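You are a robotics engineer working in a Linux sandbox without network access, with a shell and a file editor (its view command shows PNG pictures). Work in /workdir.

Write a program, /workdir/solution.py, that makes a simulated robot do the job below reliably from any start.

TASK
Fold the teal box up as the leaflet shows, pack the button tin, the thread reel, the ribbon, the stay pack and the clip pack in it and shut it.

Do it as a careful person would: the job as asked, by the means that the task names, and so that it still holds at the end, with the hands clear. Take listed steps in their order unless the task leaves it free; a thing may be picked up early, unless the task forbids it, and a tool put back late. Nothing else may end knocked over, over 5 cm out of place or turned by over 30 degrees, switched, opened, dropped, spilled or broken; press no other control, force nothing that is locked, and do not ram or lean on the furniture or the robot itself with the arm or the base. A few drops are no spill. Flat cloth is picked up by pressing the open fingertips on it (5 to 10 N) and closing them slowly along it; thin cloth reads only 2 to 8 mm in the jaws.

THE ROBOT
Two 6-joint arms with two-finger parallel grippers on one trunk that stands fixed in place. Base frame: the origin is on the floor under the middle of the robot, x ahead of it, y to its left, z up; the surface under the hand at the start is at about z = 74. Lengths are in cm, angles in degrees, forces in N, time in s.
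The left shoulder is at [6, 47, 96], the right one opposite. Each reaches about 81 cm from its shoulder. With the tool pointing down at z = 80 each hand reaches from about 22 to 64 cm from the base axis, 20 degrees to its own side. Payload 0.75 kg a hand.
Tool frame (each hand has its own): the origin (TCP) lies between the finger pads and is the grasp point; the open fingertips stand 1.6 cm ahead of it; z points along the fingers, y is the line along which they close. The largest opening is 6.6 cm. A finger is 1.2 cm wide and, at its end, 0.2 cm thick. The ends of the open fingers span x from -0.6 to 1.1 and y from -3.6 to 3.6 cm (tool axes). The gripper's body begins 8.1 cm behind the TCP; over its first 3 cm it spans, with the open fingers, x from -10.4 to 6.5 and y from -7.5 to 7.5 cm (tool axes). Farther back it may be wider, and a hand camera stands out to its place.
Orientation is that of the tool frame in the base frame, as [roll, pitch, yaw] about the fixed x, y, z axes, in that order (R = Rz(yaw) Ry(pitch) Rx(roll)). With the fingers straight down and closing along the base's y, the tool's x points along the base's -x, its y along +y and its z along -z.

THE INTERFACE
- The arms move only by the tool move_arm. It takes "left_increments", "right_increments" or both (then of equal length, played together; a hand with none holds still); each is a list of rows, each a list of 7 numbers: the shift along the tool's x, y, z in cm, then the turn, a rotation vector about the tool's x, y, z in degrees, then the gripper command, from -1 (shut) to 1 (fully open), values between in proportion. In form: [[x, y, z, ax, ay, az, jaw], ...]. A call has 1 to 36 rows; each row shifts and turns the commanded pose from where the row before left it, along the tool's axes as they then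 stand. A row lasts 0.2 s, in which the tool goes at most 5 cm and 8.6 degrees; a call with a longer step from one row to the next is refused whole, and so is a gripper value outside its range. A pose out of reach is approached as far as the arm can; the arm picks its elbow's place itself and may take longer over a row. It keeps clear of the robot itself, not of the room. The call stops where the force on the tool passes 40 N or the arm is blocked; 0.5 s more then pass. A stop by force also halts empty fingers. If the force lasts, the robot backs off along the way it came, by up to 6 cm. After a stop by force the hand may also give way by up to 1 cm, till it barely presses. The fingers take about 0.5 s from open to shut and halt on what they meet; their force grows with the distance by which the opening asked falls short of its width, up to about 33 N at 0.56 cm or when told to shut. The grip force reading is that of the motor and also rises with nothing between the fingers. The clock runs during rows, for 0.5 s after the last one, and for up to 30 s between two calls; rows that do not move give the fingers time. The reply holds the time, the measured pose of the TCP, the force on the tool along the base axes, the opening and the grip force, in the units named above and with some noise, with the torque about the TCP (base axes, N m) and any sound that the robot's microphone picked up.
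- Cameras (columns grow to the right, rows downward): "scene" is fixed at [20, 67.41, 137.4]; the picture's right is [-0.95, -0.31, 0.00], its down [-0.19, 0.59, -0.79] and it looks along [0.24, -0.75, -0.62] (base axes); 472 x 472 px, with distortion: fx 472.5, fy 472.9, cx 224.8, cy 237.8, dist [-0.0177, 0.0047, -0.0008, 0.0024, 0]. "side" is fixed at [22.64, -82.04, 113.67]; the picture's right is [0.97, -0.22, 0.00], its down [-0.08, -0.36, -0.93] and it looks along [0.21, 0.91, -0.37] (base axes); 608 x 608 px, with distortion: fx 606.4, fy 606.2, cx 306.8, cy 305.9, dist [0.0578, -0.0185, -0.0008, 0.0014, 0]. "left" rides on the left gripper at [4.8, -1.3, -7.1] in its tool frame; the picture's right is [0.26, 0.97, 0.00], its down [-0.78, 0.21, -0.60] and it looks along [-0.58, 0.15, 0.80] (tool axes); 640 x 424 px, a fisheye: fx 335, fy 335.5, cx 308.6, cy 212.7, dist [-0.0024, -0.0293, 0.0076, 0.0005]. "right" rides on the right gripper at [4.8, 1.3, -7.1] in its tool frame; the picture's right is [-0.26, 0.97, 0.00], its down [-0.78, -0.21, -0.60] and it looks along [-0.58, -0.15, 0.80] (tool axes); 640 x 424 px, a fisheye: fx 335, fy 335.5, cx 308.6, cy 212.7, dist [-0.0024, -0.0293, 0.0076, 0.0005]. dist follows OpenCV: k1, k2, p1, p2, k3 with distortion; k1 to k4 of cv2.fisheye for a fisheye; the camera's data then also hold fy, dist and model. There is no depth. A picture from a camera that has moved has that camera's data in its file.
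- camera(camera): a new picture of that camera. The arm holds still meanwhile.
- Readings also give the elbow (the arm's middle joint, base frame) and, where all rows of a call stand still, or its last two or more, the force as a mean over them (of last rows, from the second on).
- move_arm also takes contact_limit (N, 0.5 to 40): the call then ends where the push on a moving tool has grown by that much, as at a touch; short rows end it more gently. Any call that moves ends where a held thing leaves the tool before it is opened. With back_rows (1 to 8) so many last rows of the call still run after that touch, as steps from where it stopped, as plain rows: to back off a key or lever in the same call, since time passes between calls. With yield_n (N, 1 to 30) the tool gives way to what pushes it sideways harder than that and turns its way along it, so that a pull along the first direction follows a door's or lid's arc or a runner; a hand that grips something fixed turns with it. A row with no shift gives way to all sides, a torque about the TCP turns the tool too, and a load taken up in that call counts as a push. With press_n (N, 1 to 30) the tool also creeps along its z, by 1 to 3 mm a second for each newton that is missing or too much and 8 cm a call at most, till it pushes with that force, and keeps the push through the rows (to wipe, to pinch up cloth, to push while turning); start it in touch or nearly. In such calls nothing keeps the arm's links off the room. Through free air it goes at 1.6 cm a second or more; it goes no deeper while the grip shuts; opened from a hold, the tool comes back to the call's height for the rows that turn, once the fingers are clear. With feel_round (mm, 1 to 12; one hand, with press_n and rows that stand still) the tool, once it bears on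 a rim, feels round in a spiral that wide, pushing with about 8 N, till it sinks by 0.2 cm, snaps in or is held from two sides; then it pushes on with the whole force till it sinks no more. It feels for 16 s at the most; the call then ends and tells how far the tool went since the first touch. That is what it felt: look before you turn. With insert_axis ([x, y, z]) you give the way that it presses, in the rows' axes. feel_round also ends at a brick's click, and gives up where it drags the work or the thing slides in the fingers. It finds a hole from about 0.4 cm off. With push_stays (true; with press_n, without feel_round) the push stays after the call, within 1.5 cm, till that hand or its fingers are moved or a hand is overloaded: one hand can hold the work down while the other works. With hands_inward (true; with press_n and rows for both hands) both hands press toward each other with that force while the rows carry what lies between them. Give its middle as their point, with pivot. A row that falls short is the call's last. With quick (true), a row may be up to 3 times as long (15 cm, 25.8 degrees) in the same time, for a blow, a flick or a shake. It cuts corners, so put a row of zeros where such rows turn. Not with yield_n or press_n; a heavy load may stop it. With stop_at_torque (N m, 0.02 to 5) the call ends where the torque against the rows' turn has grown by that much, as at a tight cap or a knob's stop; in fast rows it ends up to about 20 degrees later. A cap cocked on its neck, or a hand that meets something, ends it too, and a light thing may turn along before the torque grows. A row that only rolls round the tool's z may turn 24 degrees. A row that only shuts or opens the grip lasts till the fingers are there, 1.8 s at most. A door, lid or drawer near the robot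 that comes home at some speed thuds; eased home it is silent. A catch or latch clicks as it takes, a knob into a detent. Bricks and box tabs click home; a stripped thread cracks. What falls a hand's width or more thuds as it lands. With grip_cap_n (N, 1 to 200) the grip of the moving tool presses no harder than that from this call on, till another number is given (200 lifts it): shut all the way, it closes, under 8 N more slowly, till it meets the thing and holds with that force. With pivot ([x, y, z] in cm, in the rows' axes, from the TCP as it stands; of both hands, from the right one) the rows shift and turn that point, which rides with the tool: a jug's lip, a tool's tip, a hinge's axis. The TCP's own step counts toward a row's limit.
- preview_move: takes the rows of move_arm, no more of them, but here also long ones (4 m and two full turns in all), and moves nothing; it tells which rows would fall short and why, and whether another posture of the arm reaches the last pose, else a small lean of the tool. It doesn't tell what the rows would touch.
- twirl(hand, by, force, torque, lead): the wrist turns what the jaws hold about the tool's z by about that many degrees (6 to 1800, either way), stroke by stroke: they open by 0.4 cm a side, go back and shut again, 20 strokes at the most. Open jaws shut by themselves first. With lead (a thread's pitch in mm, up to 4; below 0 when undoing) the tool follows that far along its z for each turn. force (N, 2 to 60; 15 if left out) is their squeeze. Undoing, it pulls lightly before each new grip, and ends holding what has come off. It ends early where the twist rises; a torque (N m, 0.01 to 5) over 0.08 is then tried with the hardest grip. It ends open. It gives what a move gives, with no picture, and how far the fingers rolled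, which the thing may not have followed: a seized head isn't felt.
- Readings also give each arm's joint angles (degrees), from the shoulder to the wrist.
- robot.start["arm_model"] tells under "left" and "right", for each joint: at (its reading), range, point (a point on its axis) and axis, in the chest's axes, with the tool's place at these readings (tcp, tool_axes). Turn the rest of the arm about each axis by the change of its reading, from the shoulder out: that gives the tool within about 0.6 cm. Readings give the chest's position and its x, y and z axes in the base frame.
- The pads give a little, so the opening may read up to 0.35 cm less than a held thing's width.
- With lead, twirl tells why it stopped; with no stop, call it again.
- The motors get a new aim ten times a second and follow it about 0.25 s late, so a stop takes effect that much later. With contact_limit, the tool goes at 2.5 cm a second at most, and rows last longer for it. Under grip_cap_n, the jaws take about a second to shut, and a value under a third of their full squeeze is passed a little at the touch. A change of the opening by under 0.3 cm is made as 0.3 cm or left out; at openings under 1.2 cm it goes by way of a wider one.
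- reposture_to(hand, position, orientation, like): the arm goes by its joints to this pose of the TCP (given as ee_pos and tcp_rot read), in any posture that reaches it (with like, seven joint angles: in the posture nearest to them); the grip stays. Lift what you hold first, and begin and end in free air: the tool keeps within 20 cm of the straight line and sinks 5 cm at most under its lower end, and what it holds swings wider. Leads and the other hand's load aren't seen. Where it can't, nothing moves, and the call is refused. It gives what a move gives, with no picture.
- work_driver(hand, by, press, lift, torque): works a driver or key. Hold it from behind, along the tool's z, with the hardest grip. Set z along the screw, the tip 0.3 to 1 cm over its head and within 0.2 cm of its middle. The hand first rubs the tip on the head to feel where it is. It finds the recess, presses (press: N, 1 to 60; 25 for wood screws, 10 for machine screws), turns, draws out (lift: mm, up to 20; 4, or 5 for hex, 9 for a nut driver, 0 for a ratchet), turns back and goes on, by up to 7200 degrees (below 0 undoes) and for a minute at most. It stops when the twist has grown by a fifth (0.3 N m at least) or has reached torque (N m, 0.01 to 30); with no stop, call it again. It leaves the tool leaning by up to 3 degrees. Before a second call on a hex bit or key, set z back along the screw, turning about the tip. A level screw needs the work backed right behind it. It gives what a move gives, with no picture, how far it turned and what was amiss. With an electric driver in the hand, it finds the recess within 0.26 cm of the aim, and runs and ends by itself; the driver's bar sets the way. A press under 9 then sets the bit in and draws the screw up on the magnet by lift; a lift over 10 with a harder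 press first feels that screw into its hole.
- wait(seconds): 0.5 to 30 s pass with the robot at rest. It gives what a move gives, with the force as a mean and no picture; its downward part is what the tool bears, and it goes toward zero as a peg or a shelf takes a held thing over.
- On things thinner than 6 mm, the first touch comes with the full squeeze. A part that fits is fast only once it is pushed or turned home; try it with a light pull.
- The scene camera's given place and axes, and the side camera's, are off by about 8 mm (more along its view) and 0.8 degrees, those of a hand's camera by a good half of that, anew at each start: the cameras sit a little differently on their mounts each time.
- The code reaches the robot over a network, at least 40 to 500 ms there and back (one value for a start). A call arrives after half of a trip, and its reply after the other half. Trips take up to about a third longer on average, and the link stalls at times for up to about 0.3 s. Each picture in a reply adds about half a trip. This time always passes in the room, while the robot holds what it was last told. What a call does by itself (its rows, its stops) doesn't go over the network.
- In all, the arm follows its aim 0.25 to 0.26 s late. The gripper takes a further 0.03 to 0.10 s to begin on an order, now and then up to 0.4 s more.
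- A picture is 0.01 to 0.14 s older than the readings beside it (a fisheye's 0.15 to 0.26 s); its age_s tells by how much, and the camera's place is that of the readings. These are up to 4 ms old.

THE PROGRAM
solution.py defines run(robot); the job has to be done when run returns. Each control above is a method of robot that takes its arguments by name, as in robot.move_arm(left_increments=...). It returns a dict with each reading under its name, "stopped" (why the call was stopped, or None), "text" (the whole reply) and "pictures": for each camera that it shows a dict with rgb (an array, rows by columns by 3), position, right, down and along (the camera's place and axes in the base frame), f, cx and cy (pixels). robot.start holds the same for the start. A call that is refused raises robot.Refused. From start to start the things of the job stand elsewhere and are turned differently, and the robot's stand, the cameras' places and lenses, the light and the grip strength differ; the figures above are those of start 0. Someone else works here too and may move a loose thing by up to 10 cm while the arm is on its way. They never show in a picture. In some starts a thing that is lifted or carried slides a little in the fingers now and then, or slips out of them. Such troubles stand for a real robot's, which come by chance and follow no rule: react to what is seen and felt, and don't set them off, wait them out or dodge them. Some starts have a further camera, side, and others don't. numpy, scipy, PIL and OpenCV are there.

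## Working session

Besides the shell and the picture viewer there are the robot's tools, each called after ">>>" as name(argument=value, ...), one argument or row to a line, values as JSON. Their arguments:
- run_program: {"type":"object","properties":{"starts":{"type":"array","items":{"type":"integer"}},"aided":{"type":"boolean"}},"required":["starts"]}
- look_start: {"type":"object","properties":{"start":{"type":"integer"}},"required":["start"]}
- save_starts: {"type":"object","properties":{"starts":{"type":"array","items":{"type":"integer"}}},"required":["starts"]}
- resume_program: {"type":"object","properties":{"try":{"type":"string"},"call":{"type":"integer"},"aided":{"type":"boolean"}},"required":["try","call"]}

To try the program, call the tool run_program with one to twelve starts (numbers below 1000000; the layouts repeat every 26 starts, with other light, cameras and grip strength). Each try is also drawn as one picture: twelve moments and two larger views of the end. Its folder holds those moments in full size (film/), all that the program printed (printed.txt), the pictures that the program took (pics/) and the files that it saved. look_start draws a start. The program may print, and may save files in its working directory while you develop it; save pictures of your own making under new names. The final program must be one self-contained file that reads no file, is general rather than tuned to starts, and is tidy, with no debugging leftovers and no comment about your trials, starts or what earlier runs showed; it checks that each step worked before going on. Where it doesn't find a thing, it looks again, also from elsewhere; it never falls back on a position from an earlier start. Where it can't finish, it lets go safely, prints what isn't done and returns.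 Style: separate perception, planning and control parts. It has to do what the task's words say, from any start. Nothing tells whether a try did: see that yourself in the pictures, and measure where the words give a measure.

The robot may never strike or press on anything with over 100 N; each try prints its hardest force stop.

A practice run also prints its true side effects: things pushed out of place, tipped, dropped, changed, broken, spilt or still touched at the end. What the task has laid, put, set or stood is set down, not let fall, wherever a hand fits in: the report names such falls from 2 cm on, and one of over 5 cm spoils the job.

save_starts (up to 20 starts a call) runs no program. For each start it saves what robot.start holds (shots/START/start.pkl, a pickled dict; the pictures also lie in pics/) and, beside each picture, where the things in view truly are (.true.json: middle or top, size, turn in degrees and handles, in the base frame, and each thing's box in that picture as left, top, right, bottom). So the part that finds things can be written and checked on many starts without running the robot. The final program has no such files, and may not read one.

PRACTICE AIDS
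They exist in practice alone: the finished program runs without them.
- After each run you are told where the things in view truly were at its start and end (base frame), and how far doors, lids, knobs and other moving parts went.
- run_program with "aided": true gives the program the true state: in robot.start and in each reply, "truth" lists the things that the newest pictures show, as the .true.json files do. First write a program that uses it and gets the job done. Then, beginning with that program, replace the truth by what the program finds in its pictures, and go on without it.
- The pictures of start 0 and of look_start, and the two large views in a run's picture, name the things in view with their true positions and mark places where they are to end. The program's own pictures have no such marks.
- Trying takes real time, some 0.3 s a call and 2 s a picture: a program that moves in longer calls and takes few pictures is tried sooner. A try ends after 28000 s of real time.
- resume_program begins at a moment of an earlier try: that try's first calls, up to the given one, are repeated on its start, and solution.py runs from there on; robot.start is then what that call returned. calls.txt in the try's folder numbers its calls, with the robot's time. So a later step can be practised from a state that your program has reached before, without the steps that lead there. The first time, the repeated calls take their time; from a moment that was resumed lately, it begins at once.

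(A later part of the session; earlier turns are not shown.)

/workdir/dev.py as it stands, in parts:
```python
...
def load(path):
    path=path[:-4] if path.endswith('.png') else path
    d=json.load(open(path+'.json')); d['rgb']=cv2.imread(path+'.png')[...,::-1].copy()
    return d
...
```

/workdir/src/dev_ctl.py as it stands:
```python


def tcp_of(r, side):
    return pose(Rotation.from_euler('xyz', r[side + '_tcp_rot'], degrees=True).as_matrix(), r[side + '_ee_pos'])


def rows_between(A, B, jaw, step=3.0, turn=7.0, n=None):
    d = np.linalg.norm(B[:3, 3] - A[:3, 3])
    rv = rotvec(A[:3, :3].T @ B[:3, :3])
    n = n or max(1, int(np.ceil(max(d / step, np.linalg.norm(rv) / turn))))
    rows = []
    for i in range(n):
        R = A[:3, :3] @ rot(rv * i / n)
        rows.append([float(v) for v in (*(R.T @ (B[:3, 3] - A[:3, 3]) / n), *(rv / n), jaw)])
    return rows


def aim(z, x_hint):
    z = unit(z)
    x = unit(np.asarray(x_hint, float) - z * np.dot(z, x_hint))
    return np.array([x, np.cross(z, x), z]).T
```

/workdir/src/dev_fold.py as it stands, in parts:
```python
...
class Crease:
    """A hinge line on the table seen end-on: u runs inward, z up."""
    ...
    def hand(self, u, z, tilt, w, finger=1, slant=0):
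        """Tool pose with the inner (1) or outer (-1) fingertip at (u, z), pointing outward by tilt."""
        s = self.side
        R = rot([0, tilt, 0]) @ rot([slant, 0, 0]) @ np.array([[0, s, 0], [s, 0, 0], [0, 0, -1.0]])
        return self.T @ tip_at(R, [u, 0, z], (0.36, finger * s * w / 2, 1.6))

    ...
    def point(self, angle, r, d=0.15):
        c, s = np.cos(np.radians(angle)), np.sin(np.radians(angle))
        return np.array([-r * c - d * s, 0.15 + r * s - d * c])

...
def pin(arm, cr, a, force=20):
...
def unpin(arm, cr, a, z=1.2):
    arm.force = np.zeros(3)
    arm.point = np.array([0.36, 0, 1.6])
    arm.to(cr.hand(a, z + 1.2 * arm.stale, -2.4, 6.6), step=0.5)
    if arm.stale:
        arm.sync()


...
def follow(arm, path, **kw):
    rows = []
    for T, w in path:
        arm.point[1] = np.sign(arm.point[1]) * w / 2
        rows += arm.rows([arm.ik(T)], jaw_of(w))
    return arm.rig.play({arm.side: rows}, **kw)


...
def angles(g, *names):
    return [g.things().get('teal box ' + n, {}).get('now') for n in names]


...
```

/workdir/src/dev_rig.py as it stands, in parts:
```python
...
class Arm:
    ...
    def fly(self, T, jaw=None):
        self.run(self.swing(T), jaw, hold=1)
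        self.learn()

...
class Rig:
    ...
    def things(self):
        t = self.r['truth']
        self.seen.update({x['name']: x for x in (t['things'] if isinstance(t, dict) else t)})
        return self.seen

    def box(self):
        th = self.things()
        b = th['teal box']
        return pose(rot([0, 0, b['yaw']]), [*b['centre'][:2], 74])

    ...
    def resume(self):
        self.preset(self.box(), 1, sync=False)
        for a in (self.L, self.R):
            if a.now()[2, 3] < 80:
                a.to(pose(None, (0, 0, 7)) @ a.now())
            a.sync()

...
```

```bash
cd /workdir; cat runs/033_start1/printed.txt | cut -c1-220; cat runs/033_start1/calls.txt | tail -40 | cut -c1-150; ls runs/033_start1 runs/033_start1/*/; cat src/dev_flat.py
```

```text
44.7 1.3 12.7 ears 65.3 64.9 sides 66.4 65.8 | 38.5 4.1 74.2 -14.0 [-4.63  5.77] w 0.2 27.2
36.0 12.3 38.7 ears 65.2 65.0 sides 66.4 65.8 | 38.5 4.1 74.2 -14.0 [-4.    5.56] w 0.2 26.8
19.8 11.1 83.3 ears 65.2 65.0 sides 66.4 65.8 | 38.5 4.1 74.2 -14.0 [-3.63  4.11] w 0.2 27.3
38.4 1.6 41.5 ears 65.2 65.0 sides 66.4 65.8 | 38.5 4.1 74.2 -14.0 [-4.17  5.65] w 0.2 27.1
38.5 1.4 41.4 ears 65.2 65.0 sides 66.4 65.8 | 38.5 4.1 74.2 -14.0 [-3.28 10.77] w 3.5 0.1
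14
59.8 2.7 49.1 ears 74.7 74.5 sides 66.4 65.8 | 38.5 4.1 74.2 -14.0 [-1.96  6.83] w 6.57 0.0
74.0 5.2 61.7 ears 82.1 82.2 sides 66.4 65.8 | 38.5 4.1 74.2 -14.0 [0.18 6.6 ] w 6.6 0.1
82.7 6.1 66.1 ears 94.5 94.7 sides 66.4 65.8 | 38.5 4.1 74.1 -14.0 [1.26 6.36] w 6.01 0.3
93.6 7.1 69.5 ears 114.0 114.3 sides 66.4 65.8 | 38.5 4.1 74.1 -14.0 [2.47 5.85] w 3.33 0.4
98.0 12.0 64.7 ears 121.9 122.2 sides 66.4 65.8 | 38.5 4.1 74.1 -14.0 [2.96 5.64] w 2.87 0.1
98.2 14.0 64.1 ears 123.6 126.6 sides 66.4 65.8 | 38.5 4.1 74.1 -14.0 [3.06 5.58] w 2.38 0.1
98.0 13.1 66.1 ears 124.2 126.6 sides 66.4 65.8 | 38.5 4.1 74.1 -14.0 [2.87 5.56] w 1.72 26.7
105.3 11.0 61.6 ears 146.3 145.2 sides 66.4 65.8 | 38.6 4.2 74.1 -14.0 [1.95 5.34] w 0.0 21.2
77.5 10.8 47.8 ears 86.3 86.3 sides 66.4 65.8 | 38.6 4.2 74.2 -14.0 [2.19 8.37] w 3.99 0.0
131 258.8 s move_arm
132 260.8 s move_arm
133 262.7 s move_arm
134 264.4 s move_arm
135 266.0 s move_arm
136 267.5 s move_arm
137 271.0 s move_arm
138 272.6 s move_arm
139 272.8 s camera
140 273.1 s camera
141 275.2 s move_arm
142 276.2 s reposture_to
143 277.1 s reposture_to
144 279.1 s move_arm
145 280.9 s move_arm
146 282.8 s move_arm
147 284.0 s move_arm
148 285.2 s move_arm
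149 286.6 s move_arm
150 288.1 s move_arm
151 289.5 s move_arm
152 292.2 s move_arm
153 295.0 s move_arm
154 298.5 s move_arm
155 299.7 s move_arm
156 301.2 s move_arm
157 303.3 s move_arm
158 304.7 s move_arm
159 306.3 s move_arm
160 307.8 s move_arm
161 309.9 s move_arm
162 311.4 s move_arm
163 312.9 s move_arm
164 314.5 s move_arm
165 316.1 s move_arm
166 316.3 s camera
167 317.9 s move_arm
168 320.0 s move_arm
169 320.3 s camera
170 320.6 s camera
runs/033_start1:
calls.txt
film
film.png
log.pkl
pics
printed.txt
solution.py

runs/033_start1/film/:
00_273s.png
01_273s.png
02_288s.png
03_288s.png
04_303s.png
05_303s.png
06_316s.png
07_316s.png
08_320s.png
09_320s.png
10_321s.png
11_321s.png

runs/033_start1/pics/:
178_right.json
178_right.png
206_scene.json
206_scene.png
209_scene.json
209_scene.png
210_right.json
210_right.png


from scipy.ndimage import map_coordinates
HALF = [(0, -17.06), (3.2, -17.06), None, (4.0, -17.36), (6.7, -17.36), None, (7.5, -17.05), (9.11, -17.05), (9.37, -13.2), None,
        (10.0, -13.05), (13.0, -13.05), (13.98, -11.05), (13.97, -7.6), None, (14.16, -7.2), (14.16, 7.2), None,
        (13.94, 7.6), (13.96, 10.45), (12.96, 12.45), (10.0, 12.45), None, (10.7, 13.42), (11.75, 14.67), (12.86, 16.7), (12.84, 24.23), (9.43, 25.55), None,
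        (8.58, 26.7), (7.5, 29.96), (0, 29.97)]
SLOT = [(3.6, -6.68), (7.1, -6.68), None, (7.1, -7.12), (3.6, -7.12)]


def _outline():
    P, N = [], []
    for a, b in zip(HALF, HALF[1:]):
        if a and b:
            for m in (1, -1):
                A, B = np.array(a) * [m, 1], np.array(b) * [m, 1]
                L = np.linalg.norm(B - A)
                d = (B - A) / L
                for t in np.arange(0.3, L - 0.2, 0.3):
                    P.append([*(A + d * t), 0.3])
                    N.append([m * d[1], -m * d[0], 0])
    return np.array(P), np.array(N)


FP, FN = _outline()


def fit_flat(v, B, T0=None, ranges=(40, 30, 20, 10, 6, 4, 4), prior=0.3):
    P, N = FP, FN
    rgb = v.rgb.astype(np.float32)
    teal = rgb[..., 1] - rgb[..., 0]
    br = rgb.mean(-1)
    T = (v.T if T0 is None else T0).copy()
    Ts = T.copy()
    W = apply(B, P)
    for rng in ranges:
        px = v.project(W, T)
        n = v.project(apply(B, P + 0.05 * N), T) - px
        tt = v.project(apply(B, P + 0.05 * np.cross([0, 0, 1], N)), T) - px
        tt /= np.linalg.norm(tt, axis=1, keepdims=True) + 1e-9
        n -= tt * (n * tt).sum(1, keepdims=True)
        n /= np.linalg.norm(n, axis=1, keepdims=True) + 1e-9
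        s = np.arange(-rng - 4, rng + 4.01, 0.5)
        S = px[:, None] + s[None, :, None] * n[:, None]
        pr = map_coordinates(teal, [S[..., 1], S[..., 0]], order=1, cval=np.nan)
        pb = map_coordinates(br, [S[..., 1], S[..., 0]], order=1, cval=np.nan)
        g = np.nan_to_num(pr[:, 6:-10] + pr[:, 7:-9] - pr[:, 9:-7] - pr[:, 10:-6])
        g = g * np.nan_to_num(pb[:, 16:] > 0.8 * pb[:, :-16])
        k = g.argmax(1)
        i = np.arange(len(P))
        ok = (g[i, k] > 20) & (k > 1) & (k < g.shape[1] - 2)
        kk = np.clip(k, 2, g.shape[1] - 3)
        w = np.stack([g[i, kk + j] for j in range(-2, 3)], 1)
        w = np.maximum(w - 0.6 * w.max(1, keepdims=True), 0) + 1e-6
        tg = px + (s[kk + 8] + 0.5 * (w * np.arange(-2, 3)).sum(1) / w.sum(1))[:, None] * n
        D = inv(Ts) @ T

        def res(x):
            return np.r_[((v.project(W[ok], Ts @ pose(rot(x[3:]), x[:3])) - tg[ok]) * n[ok]).sum(1), x * prior * np.array([3, 3, 3, 1, 1, 1]) * rng / 4]
        r = least_squares(res, np.r_[D[:3, 3], rotvec(D[:3, :3])], loss='cauchy', f_scale=rng / 5)
        T = Ts @ pose(rot(r.x[3:]), r.x[:3])
    good = np.abs(r.fun[:-6]) < 1.5
    return T, dict(n=int(good.sum()), e=np.median(abs(r.fun[:-6])), W=W[ok][good], tg=tg[ok][good], nn=n[ok][good])


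def finger_lines(w):
    P, D, O = [], [], []
    for m in (1, -1):
        p1, p2 = np.array([0.852, m * w / 2, 1.6]), np.array([-0.133, m * w / 2, 1.6])
        for a, d, us, o in ((p1 + [0, m * 0.21, 0], np.array([0.207, m * 0.415, -1]), np.arange(0.3, 3.0, 0.15), [1, m, 0.5]),
                            (p2, p1 - p2, np.arange(0.15, 0.86, 0.07), [0, -m, 1]),
                            (p2, np.array([-0.345, m * 0.092, -1]), np.arange(0.3, 4.0, 0.2), [-1, -m, 0])):
            for u in us:
                P.append(a + d * u); D.append(d); O.append(o)
    return np.array(P), np.array(D), np.array(O, float)


def fit_mount(v, C, w):
    P, D, O = finger_lines(w)
    x = np.zeros(6)
    for rng in (40, 25, 12, 6, 3):
        T = C @ pose(rot(x[3:]), x[:3])
        px = v.project(P, T); tt = v.project(P + 0.01 * D, T) - px; tt /= np.linalg.norm(tt, axis=1, keepdims=True)
        n = np.c_[-tt[:, 1], tt[:, 0]]; o = v.project(P + 0.01 * O, T) - px; n *= np.sign((n * o).sum(1))[:, None]
        s = np.arange(-rng - 3, rng + 3.01, 0.5); S = px[:, None] + s[None, :, None] * n[:, None]
        pr = map_coordinates(v.rgb[..., 1].astype(np.float32), [S[..., 1], S[..., 0]], order=1, mode='nearest')
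        gr = pr[:, 8:-4] + pr[:, 7:-5] - pr[:, 5:-7] - pr[:, 4:-8]; gr = gr * (pr[:, :-12] < 0.7 * pr[:, 12:]) * (pr[:, :-12] < 85)
        k = gr.argmax(1); i = np.arange(len(P)); ok = (gr[i, k] > 25) & (k > 1) & (k < gr.shape[1] - 2)
        kk = np.clip(k, 2, gr.shape[1] - 3); w_ = np.stack([gr[i, kk + j] for j in range(-2, 3)], 1); w_ = np.maximum(w_ - 0.6 * w_.max(1, keepdims=True), 0) + 1e-6
        tg = px + (s[kk + 6] + 0.5 * (w_ * np.arange(-2, 3)).sum(1) / w_.sum(1))[:, None] * n
        r = least_squares(lambda x: np.r_[((v.project(P, C @ pose(rot(x[3:]), x[:3])) - tg) * n).sum(1)[ok], x / np.array([.4, .4, .6, .3, .3, .3])], x, loss='soft_l1', f_scale=rng / 5)
        x = r.x
    return C @ pose(rot(x[3:]), x[:3]), np.median(np.abs(r.fun)), ok.sum()
```

View /workdir/start0/pics/000_scene.png

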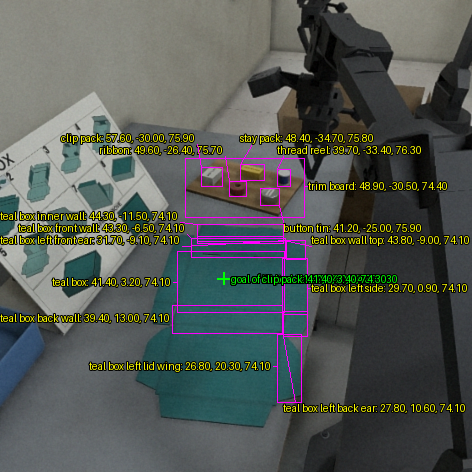

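```bash
cd /workdir; cat mont.py | head -30; G=0.7 ./mont.py v/a.png 2 700 runs/033_start1/pics/206_scene.png runs/033_start1/pics/209_scene.png runs/033_start1/pics/178_right.png runs/033_start1/pics/210_right.png
```

```text
#!/usr/bin/env python3
"""mont.py out cols scale files...  (file may be name:x0,y0,x1,y1)"""
import sys,cv2,numpy as np,os
out,cols,W=sys.argv[1],int(sys.argv[2]),int(sys.argv[3])
ims=[]
for f in sys.argv[4:]:
    crop=None
    if ':' in f: f,c=f.split(':'); crop=[int(v) for v in c.split(',')]
    im=cv2.imread(f)
    if crop: im=im[crop[1]:crop[3],crop[0]:crop[2]]
    s=W/im.shape[1]
    im=cv2.resize(im,None,fx=s,fy=s,interpolation=cv2.INTER_CUBIC if s>1 else cv2.INTER_AREA)
    g=float(os.environ.get('G',1))
    if g!=1: im=(255*(im/255.)**g).astype(np.uint8)
    cv2.putText(im,os.path.basename(f)[:-4],(3,14),0,0.5,(0,255,255),1)
    ims.append(im[:,:W])
rows=[]
for i in range(0,len(ims),cols):
    r=ims[i:i+cols];H=max(x.shape[0] for x in r)
    row=np.zeros((H,W*cols,3),np.uint8)
    for j,x in enumerate(r): row[:x.shape[0],j*W:j*W+x.shape[1]]=x
    rows.append(row)
cv2.imwrite(out,np.vstack(rows))
```

View /workdir/v/a.png

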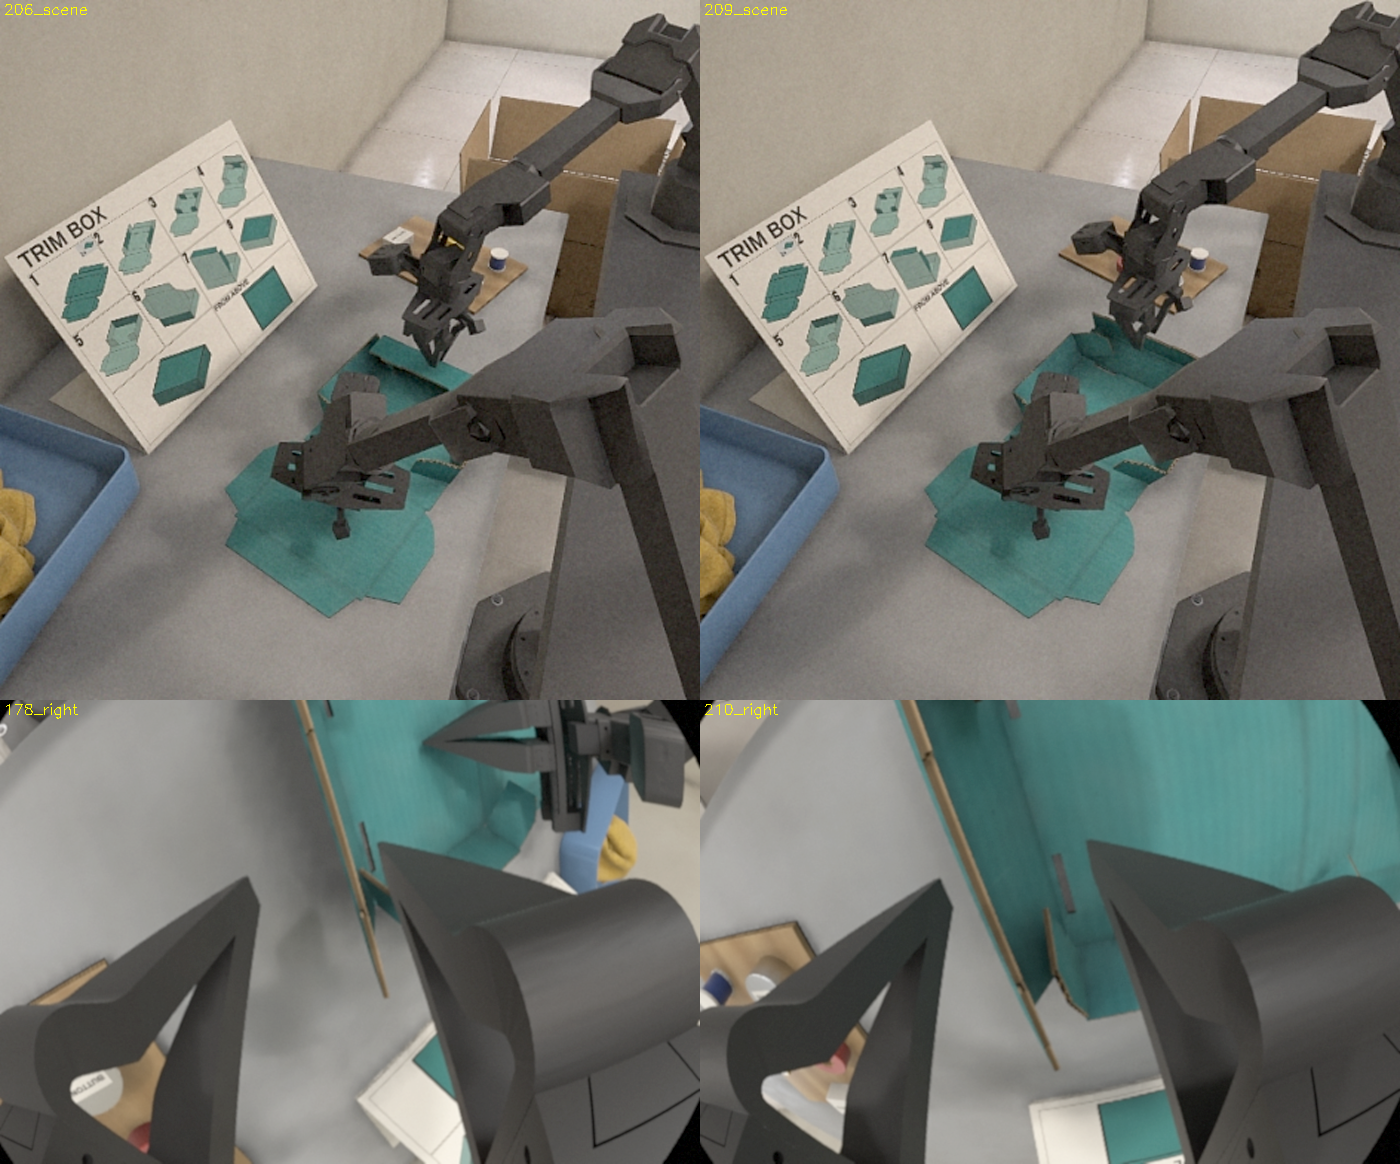

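```bash
cd /workdir; grep -l -E "S14[0-9]" runs/*/printed.txt; for f in $(grep -l -E "S14[0-9]" runs/*/printed.txt | head -2); do echo == $f; cut -c1-230 $f | tail -32; done
```

```text
(no output)
```

```bash
cd /workdir; grep -c -E "\b14[2-9]\.[0-9]" runs/*/printed.txt | grep -v ":0"; grep -n -E "\b14[2-9]\.[0-9]" runs/00*/printed.txt runs/01*/printed.txt | cut -c1-260 | head -20
```

```text
runs/005_start1/printed.txt:1
runs/014_start1/printed.txt:1
runs/016_start1/printed.txt:1
runs/028_start1/printed.txt:3
runs/032_start1/printed.txt:1
runs/033_start1/printed.txt:1
runs/005_start1/printed.txt:21:   q [ 63.1  37.1  99.  125.7   6.3 -83.4] [   1.96   -7.54   26.84  143.93  -21.51 -179.49]
runs/014_start1/printed.txt:18:   !! 149.8 ["left hand out of reach, approached as far as the arm can: row 19 (row 19: the arm would meet the robot's body; short by 1.0 cm and 1.0 degrees)"]
runs/016_start1/printed.txt:9:172 0 max 144.1 kept 83.3 83.2 [-0.29 -0.7   1.16] [46.7, 4.4, 74.1] 0.0
```

```bash
cd /workdir; cat runs/016_start1/printed.txt | cut -c1-220 | head -30; sed -n '/^def work/,$p' runs/016_start1/solution.py | head -60; python3 -c "
import json
t=json.load(open('shots/1/pics/000_scene.true.json'))
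t=t['things'] if isinstance(t,dict) else t
for x in t: print(x)
" | cut -c1-420 | head -8
```

```text
pressed t86 tip [ 1.9  -1.8   0.75] err [-0.1   0.2   0.05] w 6.60 | box [41.8, 3.7, 74.1] -1.0 0 | LS31.4
dragged t89 tip [ 6.51 -0.75  0.71] err [-1.46  1.24  0.01] w 6.57 | box [46.0, 4.8, 74.1] 0.0 0 | LS31.4
start 31.8
90 0 max 73.7 kept 39.5 39.4 [-1.28 -0.65 -0.28] [46.1, 4.8, 74.1] 0.0
90 10 max 74.5 kept 39.5 39.5 [-1.11 -0.55 -0.27] [46.1, 4.7, 74.1] 0.0
120 0 max 101.4 kept 52.3 52.2 [-1.23 -0.79 -0.21] [46.1, 4.7, 74.1] 0.0
150 0 max 134.1 kept 70.0 69.9 [-0.89 -0.82  0.06] [46.1, 4.7, 74.1] 0.0
150 10 max 135.8 kept 80.9 80.9 [-0.62 -0.52  0.16] [46.2, 4.7, 74.1] 0.0
172 0 max 144.1 kept 83.3 83.2 [-0.29 -0.7   1.16] [46.7, 4.4, 74.1] 0.0
def work(g):
    L, R = g.L, g.R
    B = g.box()
    g.preset(B, 1, sync=False)
    T = L.now(); T[2, 3] += 8; L.to(T)
    L.sync(); R.sync()
    L.fly(pose(tool(-40, 30, 0), [33, 14, 88]), -1)
    at = lambda Rm, p, off=(0.36, 0, 1.6): B @ tip_at(Rm, p, off)
    ang = lambda: g.things()['teal box left side']['now']
    Rr = tool(70, 45, 0)
    R.fly(at(Rr, (2, -2, 5)), 1)
    R.to([at(Rr, (2, -2, 0.7))], step=0.7)
    R.press([0, 0, -6]); g.say('pressed', R)
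    R.to([at(Rr, (8, -2, 0.7))], step=0.5); g.say('dragged', R)
    R.press([0, 0, -14])
    B = g.box()
    Rl = tool(-15, 45, 0)
    arc = lambda a, r, d: (-9.65 - r * np.cos(np.radians(a)) - d * np.sin(np.radians(a)), 0, 0.15 + r * np.sin(np.radians(a)) - d * np.cos(np.radians(a)))
    L.fly(at(Rl, (-16, 0, 8)), -1)
    L.to(at(Rl, (-16, 0, 1.3)))
    L.to(at(Rl, arc(30, 3.5, 0.6)), step=0.7); print('start', ang())
    a0 = 30
    for top, hold in ((90, 0), (90, 10), (120, 0), (150, 0), (150, 10), (172, 0)):
        L.to([at(Rl, arc(a, 3.5, 0.3)) for a in np.linspace(a0, top, 14)], step=0.7, hold=2)
        m = ang()
        if hold:
            g.r = g.robot.wait(seconds=hold)
        e = L.err()
        a0 = 0.5 * top - 15
        L.to([at(Rl, arc(a, 3.5, 0.5)) for a in np.linspace(top, a0, 14)], step=0.7)
        k = ang()
        g.r = g.robot.wait(seconds=5)
        print(top, hold, 'max', m, 'kept', k, ang(), e, g.things()['teal box']['centre'], g.things()['teal box']['yaw'])
{'name': 'teal box', 'centre': [39.9, 4.3, 74.1], 'size': [19.3, 15.3, 0.3], 'yaw': -2.0, 'tilt': 0, 'foot_top_z': [74.0, 74.3], 'box': [214, 242, 327, 322]}
{'name': 'button tin', 'centre': [37.5, -25.6, 75.9], 'size': [4.3, 4.3, 2.2], 'yaw': -111.0, 'tilt': 0, 'foot_top_z': [74.8, 77.0], 'box': [308, 183, 326, 200]}
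{'name': 'teal box inside', 'top': [39.9, 4.5, 74.3], 'size': [16.6, 11.6], 'yaw': -2.0}
{'name': 'thread reel', 'centre': [34.4, -33.7, 76.3], 'size': [3.0, 3.0, 3.0], 'yaw': -111.0, 'tilt': 0, 'foot_top_z': [74.8, 77.8], 'box': [329, 167, 338, 183]}
{'name': 'ribbon', 'centre': [45.5, -28.7, 75.7], 'size': [4.2, 4.2, 1.8], 'yaw': -111.0, 'tilt': 0, 'foot_top_z': [74.8, 76.6], 'box': [281, 172, 298, 186]}
{'name': 'stay pack', 'centre': [42.6, -36.6, 75.8], 'size': [5.5, 2.8, 2.0], 'yaw': -21.0, 'tilt': 0, 'foot_top_z': [74.8, 76.8], 'box': [295, 155, 319, 173]}
{'name': 'clip pack', 'centre': [52.6, -33.8, 75.9], 'size': [5.0, 3.4, 2.2], 'yaw': -111.0, 'tilt': 0, 'foot_top_z': [74.8, 77.0], 'box': [258, 153, 279, 172]}
{'name': 'teal box left front ear', 'centre': [27.6, -5.4, 74.1], 'handles': [[28.4, -7.7, 74.1]], 'moves': 'turns', 'axis': [-1.0, 0.04, 0.0], 'pivot': [27.6, -2.6, 74.1], 'now': -0.0, 'shut_open': [90.0, 0.0], 'box': [328, 250, 351, 273]}
```

```bash
cd /workdir; cat runs/028_start1/printed.txt | cut -c1-200 | head -24; head -3 runs/028_start1/calls.txt;  grep -n camera runs/028_start1/calls.txt | head; cat mke.sh
```

```text
drag err [array([0.36, 0.43, 0.08]), array([-0.29,  0.02,  0.15])]
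dragged t20  | box [42.0, 16.3, 74.2] -1.0 0 | 
  left side a 1.5 w0 6.06/5.71 f18 0.3 -> tilt 20 w 5.85/4.62 f0 ang 30/8.2 [0.93 0.35] kept 8.2 [42.0, 16.3] -2.0 35.2
  left side a 1.6 w0 6.00/6.07 f7 8.4 -> tilt 43 w 5.09/5.12 f6 ang 67/68.6 [1.62 0.41] kept 31.8 [42.0, 16.3] -2.0 46.2
  left side a 2.2 w0 5.82/5.78 f6 32.2 -> tilt 43 w 1.18/1.32 f3 ang 146/137.6 [2.08 0.42] kept 73.4 [42.1, 16.2] -2.0 60.5
  right side a 1.5 w0 6.06/5.97 f16 0.9 -> tilt 20 w 5.85/4.88 f0 ang 30/5.9 [1.21 0.39] kept 5.9 [41.5, 16.3] -2.0 77.1
  right side a 1.6 w0 6.01/6.04 f7 6.3 -> tilt 42 w 5.18/5.05 f5 ang 64/64.5 [1.4  0.44] kept 29.4 [41.3, 16.5] -2.0 88.2
  right side a 2.1 w0 5.83/5.87 f8 29.8 -> tilt 43 w 1.12/1.35 f2 ang 146/134.9 [1.93 0.44] kept 72.5 [40.9, 16.7] -2.0 102.8
calls 49
   right back ear [0.9, 89.6] [41.1, 16.7, 74.2] -3.0 w 0.2 err [ 0.13 -0.1   0.08] q2 80 119.7
   right back ear [65.4, 90.5] [41.1, 16.6, 74.2] -3.0 w 0.2 err [ 0.05 -0.16  0.05] q2 86 122.3
   right back ear [130.0, 90.9] [41.1, 16.7, 74.2] -3.0 w 0.2 err [-0.02 -0.24  0.05] q2 81 124.8
   right back ear [69.3, 90.7] [41.1, 16.7, 74.2] -3.0 w 0.2 err [-0.02 -0.19  0.06] q2 86 127.4
   right back ear [66.0, 72.7] [41.1, 16.7, 74.2] -3.0 w 3.0 err [-0.01 -0.16 -0.16] q2 82 130.3
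   left back ear [1.9, 89.7] [40.7, 16.7, 74.2] -2.0 w 0.2 err [-0.27 -0.16 -0.01] q2 127 139.2
   left back ear [66.5, 90.2] [40.8, 16.7, 74.2] -2.0 w 0.2 err [-0.19 -0.23 -0.01] q2 119 141.8
   left back ear [130.4, 90.5] [40.8, 16.7, 74.2] -2.0 w 0.2 err [-0.16 -0.23 -0.02] q2 115 144.3
   left back ear [70.3, 90.4] [40.8, 16.7, 74.2] -2.0 w 0.2 err [-0.14 -0.23 -0.01] q2 119 146.9
   left back ear [66.2, 73.5] [40.8, 16.7, 74.2] -2.0 w 3.0 err [ 0.12 -0.1  -0.02] q2 117 149.8
1 0.9 s reposture_to
2 1.9 s reposture_to
3 4.8 s move_arm
30:30 65.0 s camera
51:51 107.6 s camera
64:64 130.6 s camera
65:65 130.9 s camera
74:74 150.1 s camera
75:75 150.4 s camera
#!/bin/bash
cd /workdir; ./mk.sh src/a_geom.py src/dev_ctl.py src/dev_kin.py src/dev_flat.py src/dev_rig.py src/dev_fold.py "$@"
```

```bash
cd /workdir; cat >> src/dev_fold.py <<'EOF'


def overfold(g, arm, cr, name, top, dwell=0, a=4.5, r=3.0):
    ang = lambda: angles(g, name)[0]
    pin(arm, cr, a, 20)
    path = []
    for angle in np.linspace(70, top, 16):
        e = np.array([a, 0.4]) - cr.point(angle, r * np.interp(angle, [70, 110], [0.2, 1]))
        t, w = np.degrees(np.arctan2(-e[1], e[0])), min(6.6, np.linalg.norm(e))
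        path.append((cr.hand(a, 0.3 + 0.2 * np.sin(np.radians(t)), t, w), w))
    follow(arm, path, grip_cap_n=200)
    out = [ang(), g.r[arm.side + '_gripper_force']]
    if dwell:
        g.r = g.robot.wait(seconds=dwell)
        out += [ang(), *angles(g, name.split()[0] + ' front ear', name.split()[0] + ' back ear')]
    follow(arm, path[-2::-2] + [(cr.hand(a, 0.3, -2.4, 6.6), 6.6)])
    print('overfold', name, top, dwell, out, 'kept', ang(), g.things()['teal box']['centre'], g.r['t'])
    unpin(arm, cr, a)
EOF
cat > exp/e15.py <<'EOF'

def work(g):
    L, R = g.L, g.R
    g.resume()
    for k, y, tests in ((1, 5, ((130, 0), (130, 5), (130, 20), (150, 1))), (-1, 4, ((150, 0), (170, 0), (170, 5)))):
        name = ('left side', 'right side')[k > 0]
        make = lambda: Crease(g.box(), (9.65 * k, y), (-k, 0), 4.51, -k)
        L.fly(make().hand(4.5, 7, -2, 6.6), 1)
        for top, dwell in tests:
            overfold(g, L, make(), name, top, dwell)
        unpin(L, make(), 4.5, 7)
EOF
./mke.sh exp/e15.py
```

```text
(no output)
```

>>> resume_program(
  try="028_start1",
  call=51,
  aided=true,
)

```text
start 1: the program ran to its end; ended at 235 s after 46 calls; force stops 1, the hardest at 44 N; side effects: none; picture: runs/034_start1/film.png
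truly, at the start (base frame, cm): teal box middle [39.9, 4.3, 74.1], turned -2.0 degrees; button tin middle [37.5, -25.6, 75.9], turned -111.0 degrees; teal box inside top [39.9, 4.5, 74.3], turned -2.0 degrees; thread reel middle [34.4, -33.7, 76.3], turned -111.0 degrees; ribbon middle [45.5, -28.7, 75.7], turned -111.0 degrees; stay pack middle [42.6, -36.6, 75.8], turned -21.0 degrees; clip pack middle [52.6, -33.8, 75.9], turned -111.0 degrees; teal box left front ear middle [27.6, -5.4, 74.1], turned to -0.0 degrees (shut 90.0, open 0.0); teal box left side middle [28.0, 4.7, 74.1], turned to 0.0 degrees (shut 90.0, open 0.0); teal box front wall middle [39.5, -5.6, 74.1], turned to -0.0 degrees (shut 90.0, open 0.0); teal box wall top middle [39.4, -8.2, 74.1], turned to -0.0 degrees (shut 90.0, open 0.0); teal box inner wall middle [39.3, -10.7, 74.1], turned to 0.0 degrees (shut 90.0, open 0.0); teal box left back ear middle [28.3, 14.6, 74.1], turned to 0.0 degrees (shut 90.0, open 0.0); trim board middle [44.0, -32.6, 74.4], turned -111.0 degrees; teal box back wall middle [40.2, 14.2, 74.1], turned to -0.0 degrees (shut 90.0, open 0.0); teal box right front ear middle [51.4, -6.3, 74.1], turned to -0.0 degrees (shut 90.0, open 0.0)
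truly, at the end (base frame, cm): teal box middle [39.3, 17.5, 74.2], turned -2.0 degrees; button tin middle [37.5, -25.6, 75.9], turned -111.0 degrees; teal box inside top [39.3, 17.6, 74.3], turned -2.0 degrees; thread reel middle [34.4, -33.7, 76.3], turned -111.0 degrees; ribbon middle [45.5, -28.7, 75.7], turned -111.0 degrees; stay pack middle [42.6, -36.6, 75.8], turned -21.0 degrees; clip pack middle [52.6, -33.8, 75.9], turned -111.0 degrees; teal box left side middle [29.8, 17.8, 76.4], turned to 94.3 degrees (shut 90.0, open 0.0); teal box left back ear middle [28.5, 27.2, 76.5], turned to -38.6 degrees (shut 90.0, open 0.0); teal box back wall middle [39.6, 27.4, 74.2], turned to 0.0 degrees (shut 90.0, open 0.0); teal box left front ear middle [27.7, 8.3, 76.5], turned to -38.3 degrees (shut 90.0, open 0.0); teal box left lid wing middle [29.0, 37.4, 74.2], turned to 0.0 degrees (shut 90.0, open 0.0); teal box front wall middle [38.9, 7.6, 74.2], turned to 0.2 degrees (shut 90.0, open 0.0); teal box lid middle [39.9, 36.8, 74.2], turned to -0.0 degrees (shut 90.0, open 0.0); teal box right side middle [49.2, 17.1, 76.4], turned to 83.6 degrees (shut 90.0, open 0.0); teal box wall top middle [38.9, 5.0, 74.2], turned to 0.1 degrees (shut 90.0, open 0.0)
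truly, parts that move: teal box left front ear turns from 90 (shut) to 0 (open) degrees: -0 at the start, -75.7 to 0.1 on the way, -38.3 at the end; teal box left side turns from 90 (shut) to 0 (open) degrees: 0 at the start, 0 to 161.8 on the way, 94.3 at the end; teal box front wall turns from 90 (shut) to 0 (open) degrees: -0 at the start, -0 to 0.2 on the way, 0.2 at the end; teal box wall top turns from 90 (shut) to 0 (open) degrees: -0 at the start, -0 to 0.1 on the way, 0.1 at the end; teal box inner wall turns from 90 (shut) to 0 (open) degrees: 0 at the start, 0 to 0 on the way, -0 at the end; teal box left back ear turns from 90 (shut) to 0 (open) degrees: 0 at the start, -76.1 to 0 on the way, -38.6 at the end; teal box back wall turns from 90 (shut) to 0 (open) degrees: -0 at the start, -0 to 0.2 on the way, 0 at the end; teal box right front ear turns from 90 (shut) to 0 (open) degrees: -0 at the start, -24 to 0.2 on the way, -6 at the end
overfold right side 130 0 [133.9, 0.1] kept 75.0 [40.7, 16.8, 74.1] 121.8
overfold right side 130 5 [133.1, 0.0, 132.4, -1.2, -1.3] kept 77.6 [40.4, 17.0, 74.1] 138.8
overfold right side 130 20 [132.9, 0.1, 132.2, -1.3, -1.4] kept 78.2 [40.2, 17.1, 74.1] 171.1
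overfold right side 150 1 [144.1, 7.2, 145.3, -24.0, -24.0] kept 84.0 [39.9, 17.3, 74.1] 183.8
overfold left side 150 0 [146.7, 3.3] kept 80.1 [40.0, 17.1, 74.1] 201.2
   !! 209.5 ['stopped in row 16 (left hand): the force on the tool passed its limit at 44 N (the readings are from after the stop); the commanded pose is now the measured one']
overfold left side 170 0 [138.6, 0.9] kept 82.9 [40.4, 17.1, 74.1] 212.0
overfold left side 170 5 [149.7, 9.5, 161.8, -75.7, -76.1] kept 94.4 [39.6, 17.2, 74.1] 230.2
```

```bash
cd /workdir
cat exp/e12.py; for r in 030 031; do sed -n '/^def work/,$p' runs/${r}_start1/solution.py; done; cut -c1-200 runs/029_start1/printed.txt | head -20; cut -c1-200 runs/031_start1/printed.txt | head -24
```

```text
def work(g):
    L, R = g.L, g.R
    B = g.box()
    g.preset(B, 1)
    z = lambda t: 0.3 + 0.2 * np.sin(np.radians(max(t, 0)))
    for name, k, cap, P in (('left side', -1, 9, 20), ('right side', 1, 15, 24)):
        ang = lambda: g.things()['teal box ' + name]['now']
        cr = Crease(g.box(), (9.65 * k, 4), (-k, 0), 4.51, -k)
        a = 1.5
        L.fly(cr.hand(a, 5, -2.2, 6.6))
        pin(L, cr, a, P)
        follow(L, [(cr.hand(a, 0.3, -2.2, w), 0) for w in (6.3, 5.9)], grip_cap_n=cap)
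        plan = stroke_plan(cr, a, 0, 36, 33)
        for t, w, an in plan:
            follow(L, [(cr.hand(a, z(t), t, w - 0.1), w - 1)])
            w = g.r['left_width']
            tp = cr.tips(L.now(), w)
            print('%.1f %.1f' % (t, an), ang(), w, g.r['left_gripper_force'], tp.ravel(), 'seat %.2f' % (tp[1, 1] - cr.point(ang(), 4.51)[1]), g.things()['teal box']['centre'][0])
        follow(L, [(cr.hand(a, z(t), t, w), w) for w in (6, 6.6)])
        unpin(L, cr, a, 5)
        print('kept', ang())
def work(g):
    L, R = g.L, g.R
    g.resume()
    lift_inner(g, R)
    R.fly(Crease(g.box(), (0, -7.66), (0, 1), 9.4, 1).hand(-11, 8, -40, 6.6, -1), 1)
    g.snap('scene')
    print('calls', g.calls)
    hold(g, L, (0, 0.5), g.box()[:3, :3] @ tool(-90, 42, 0), 22)
    raise_front(g, R)
    g.snap('scene'); g.snap('right')
def work(g):
    L, R = g.L, g.R
    g.preset(g.box(), 1, sync=False)
    R.to(pose(None, (-1, -2, 1.5)) @ R.now(), 1, hold=3, step=0.5)
    g.resume()
    R.fly(Crease(g.box(), (0, -7.66), (0, 1), 9.4, 1).hand(-11, 8, -40, 6.6, -1), 1)
    g.snap('scene')
    print('calls', g.calls)
    hold(g, L, (0, 0.5), g.box()[:3, :3] @ tool(-90, 42, 0), 22)
    raise_front(g, R)
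    g.snap('scene'); g.snap('right')
drag err [array([-0.44, -0.36,  0.07]), array([ 0.07, -0.  ,  0.07])]
dragged t170  | box [39.8, 4.2, 74.2] -13.0 0 | RBE65.8 LFE-0.3 RFE-1.2
   left front ear [0.9, 89.1] [39.7, 4.2, 74.2] -14.0 w 0.2 err [ 0.02 -0.05 -0.06] q2 83 182.6
   left front ear [64.5, 89.7] [39.7, 4.2, 74.2] -14.0 w 0.2 err [ 0.23 -0.05  0.04] q2 76 185.2
   left front ear [128.7, 88.9] [39.7, 4.1, 74.3] -13.0 w 0.2 err [0.36 0.07 0.16] q2 67 187.8
   left front ear [69.7, 89.3] [39.7, 4.1, 74.2] -13.0 w 0.2 err [ 0.36 -0.08 -0.07] q2 76 190.3
   left front ear [65.2, 73.7] [39.7, 4.1, 74.2] -13.0 w 3.0 err [ 0.22 -0.11 -0.1 ] q2 74 193.5
   right front ear [0.8, 89.8] [39.9, 4.1, 74.2] -13.0 w 0.2 err [ 0.13 -0.05 -0.02] q2 52 200.1
   right front ear [64.7, 90.1] [39.9, 4.1, 74.2] -13.0 w 0.2 err [0.   0.06 0.02] q2 52 202.7
   right front ear [128.5, 89.9] [39.8, 4.0, 74.2] -13.0 w 0.2 err [-0.13  0.18  0.02] q2 35 205.2
   right front ear [68.6, 89.9] [39.8, 4.0, 74.2] -13.0 w 0.2 err [-0.17  0.03 -0.01] q2 52 207.8
   right front ear [65.1, 72.8] [39.8, 4.0, 74.2] -13.0 w 3.0 err [-0.12  0.1  -0.1 ] q2 46 210.7
calls 25
Traceback (most recent call last):
  File "solution.py", line 507, in run
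    work(g)
    ~~~~^^^
  File "solution.py", line 755, in work
    lift_inner(g, R)
    ~~~~~~~~~~^^^^^^
calls 4
   FW/WT/IW [0.4, 0.2, 11.4] ears [64.9, 64.7] sides [73.6, 72.8] BW [0.0] [38.8, 3.5, 74.1] -14.0 0 [-3.57  4.44 -8.61  0.17] w 6.6 0.0 258.8
   FW/WT/IW [10.4, 6.0, 19.7] ears [64.9, 64.7] sides [73.6, 72.8] BW [0.0] [38.8, 3.5, 74.1] -14.0 0 [-2.81  6.56 -7.61  2.57] w 6.24 0.8 260.8
   FW/WT/IW [25.2, 9.1, 23.5] ears [64.9, 64.7] sides [73.6, 72.8] BW [0.0] [38.8, 3.5, 74.1] -14.0 0 [-2.68  7.56 -6.13  4.68] w 4.49 1.6 262.7
   FW/WT/IW [49.1, 8.0, 21.9] ears [70.0, 69.6] sides [68.6, 68.1] BW [0.0] [38.8, 3.5, 74.1] -14.0 0 [-1.56  8.52 -3.84  6.61] w 2.97 0.9 264.4
   FW/WT/IW [69.9, 8.0, 21.8] ears [80.2, 80.0] sides [66.4, 65.8] BW [0.0] [38.8, 3.5, 74.1] -14.0 0 [ 0.94  9.3  -1.33  7.39] w 2.97 0.6 266.0
   FW/WT/IW [90.7, 7.1, 21.2] ears [94.5, 94.7] sides [66.4, 65.8] BW [0.0] [38.8, 3.5, 74.1] -14.0 0 [3.53 9.37 1.26 7.46] w 2.97 0.8 267.5
   FW/WT/IW [43.7, 1.4, 13.6] ears [65.2, 94.7] sides [66.4, 65.8] BW [0.0] [38.8, 3.5, 74.1] -14.0 0 [ -7.46  11.07 -10.17   8.81] w 3.53 0.1 272.6
```

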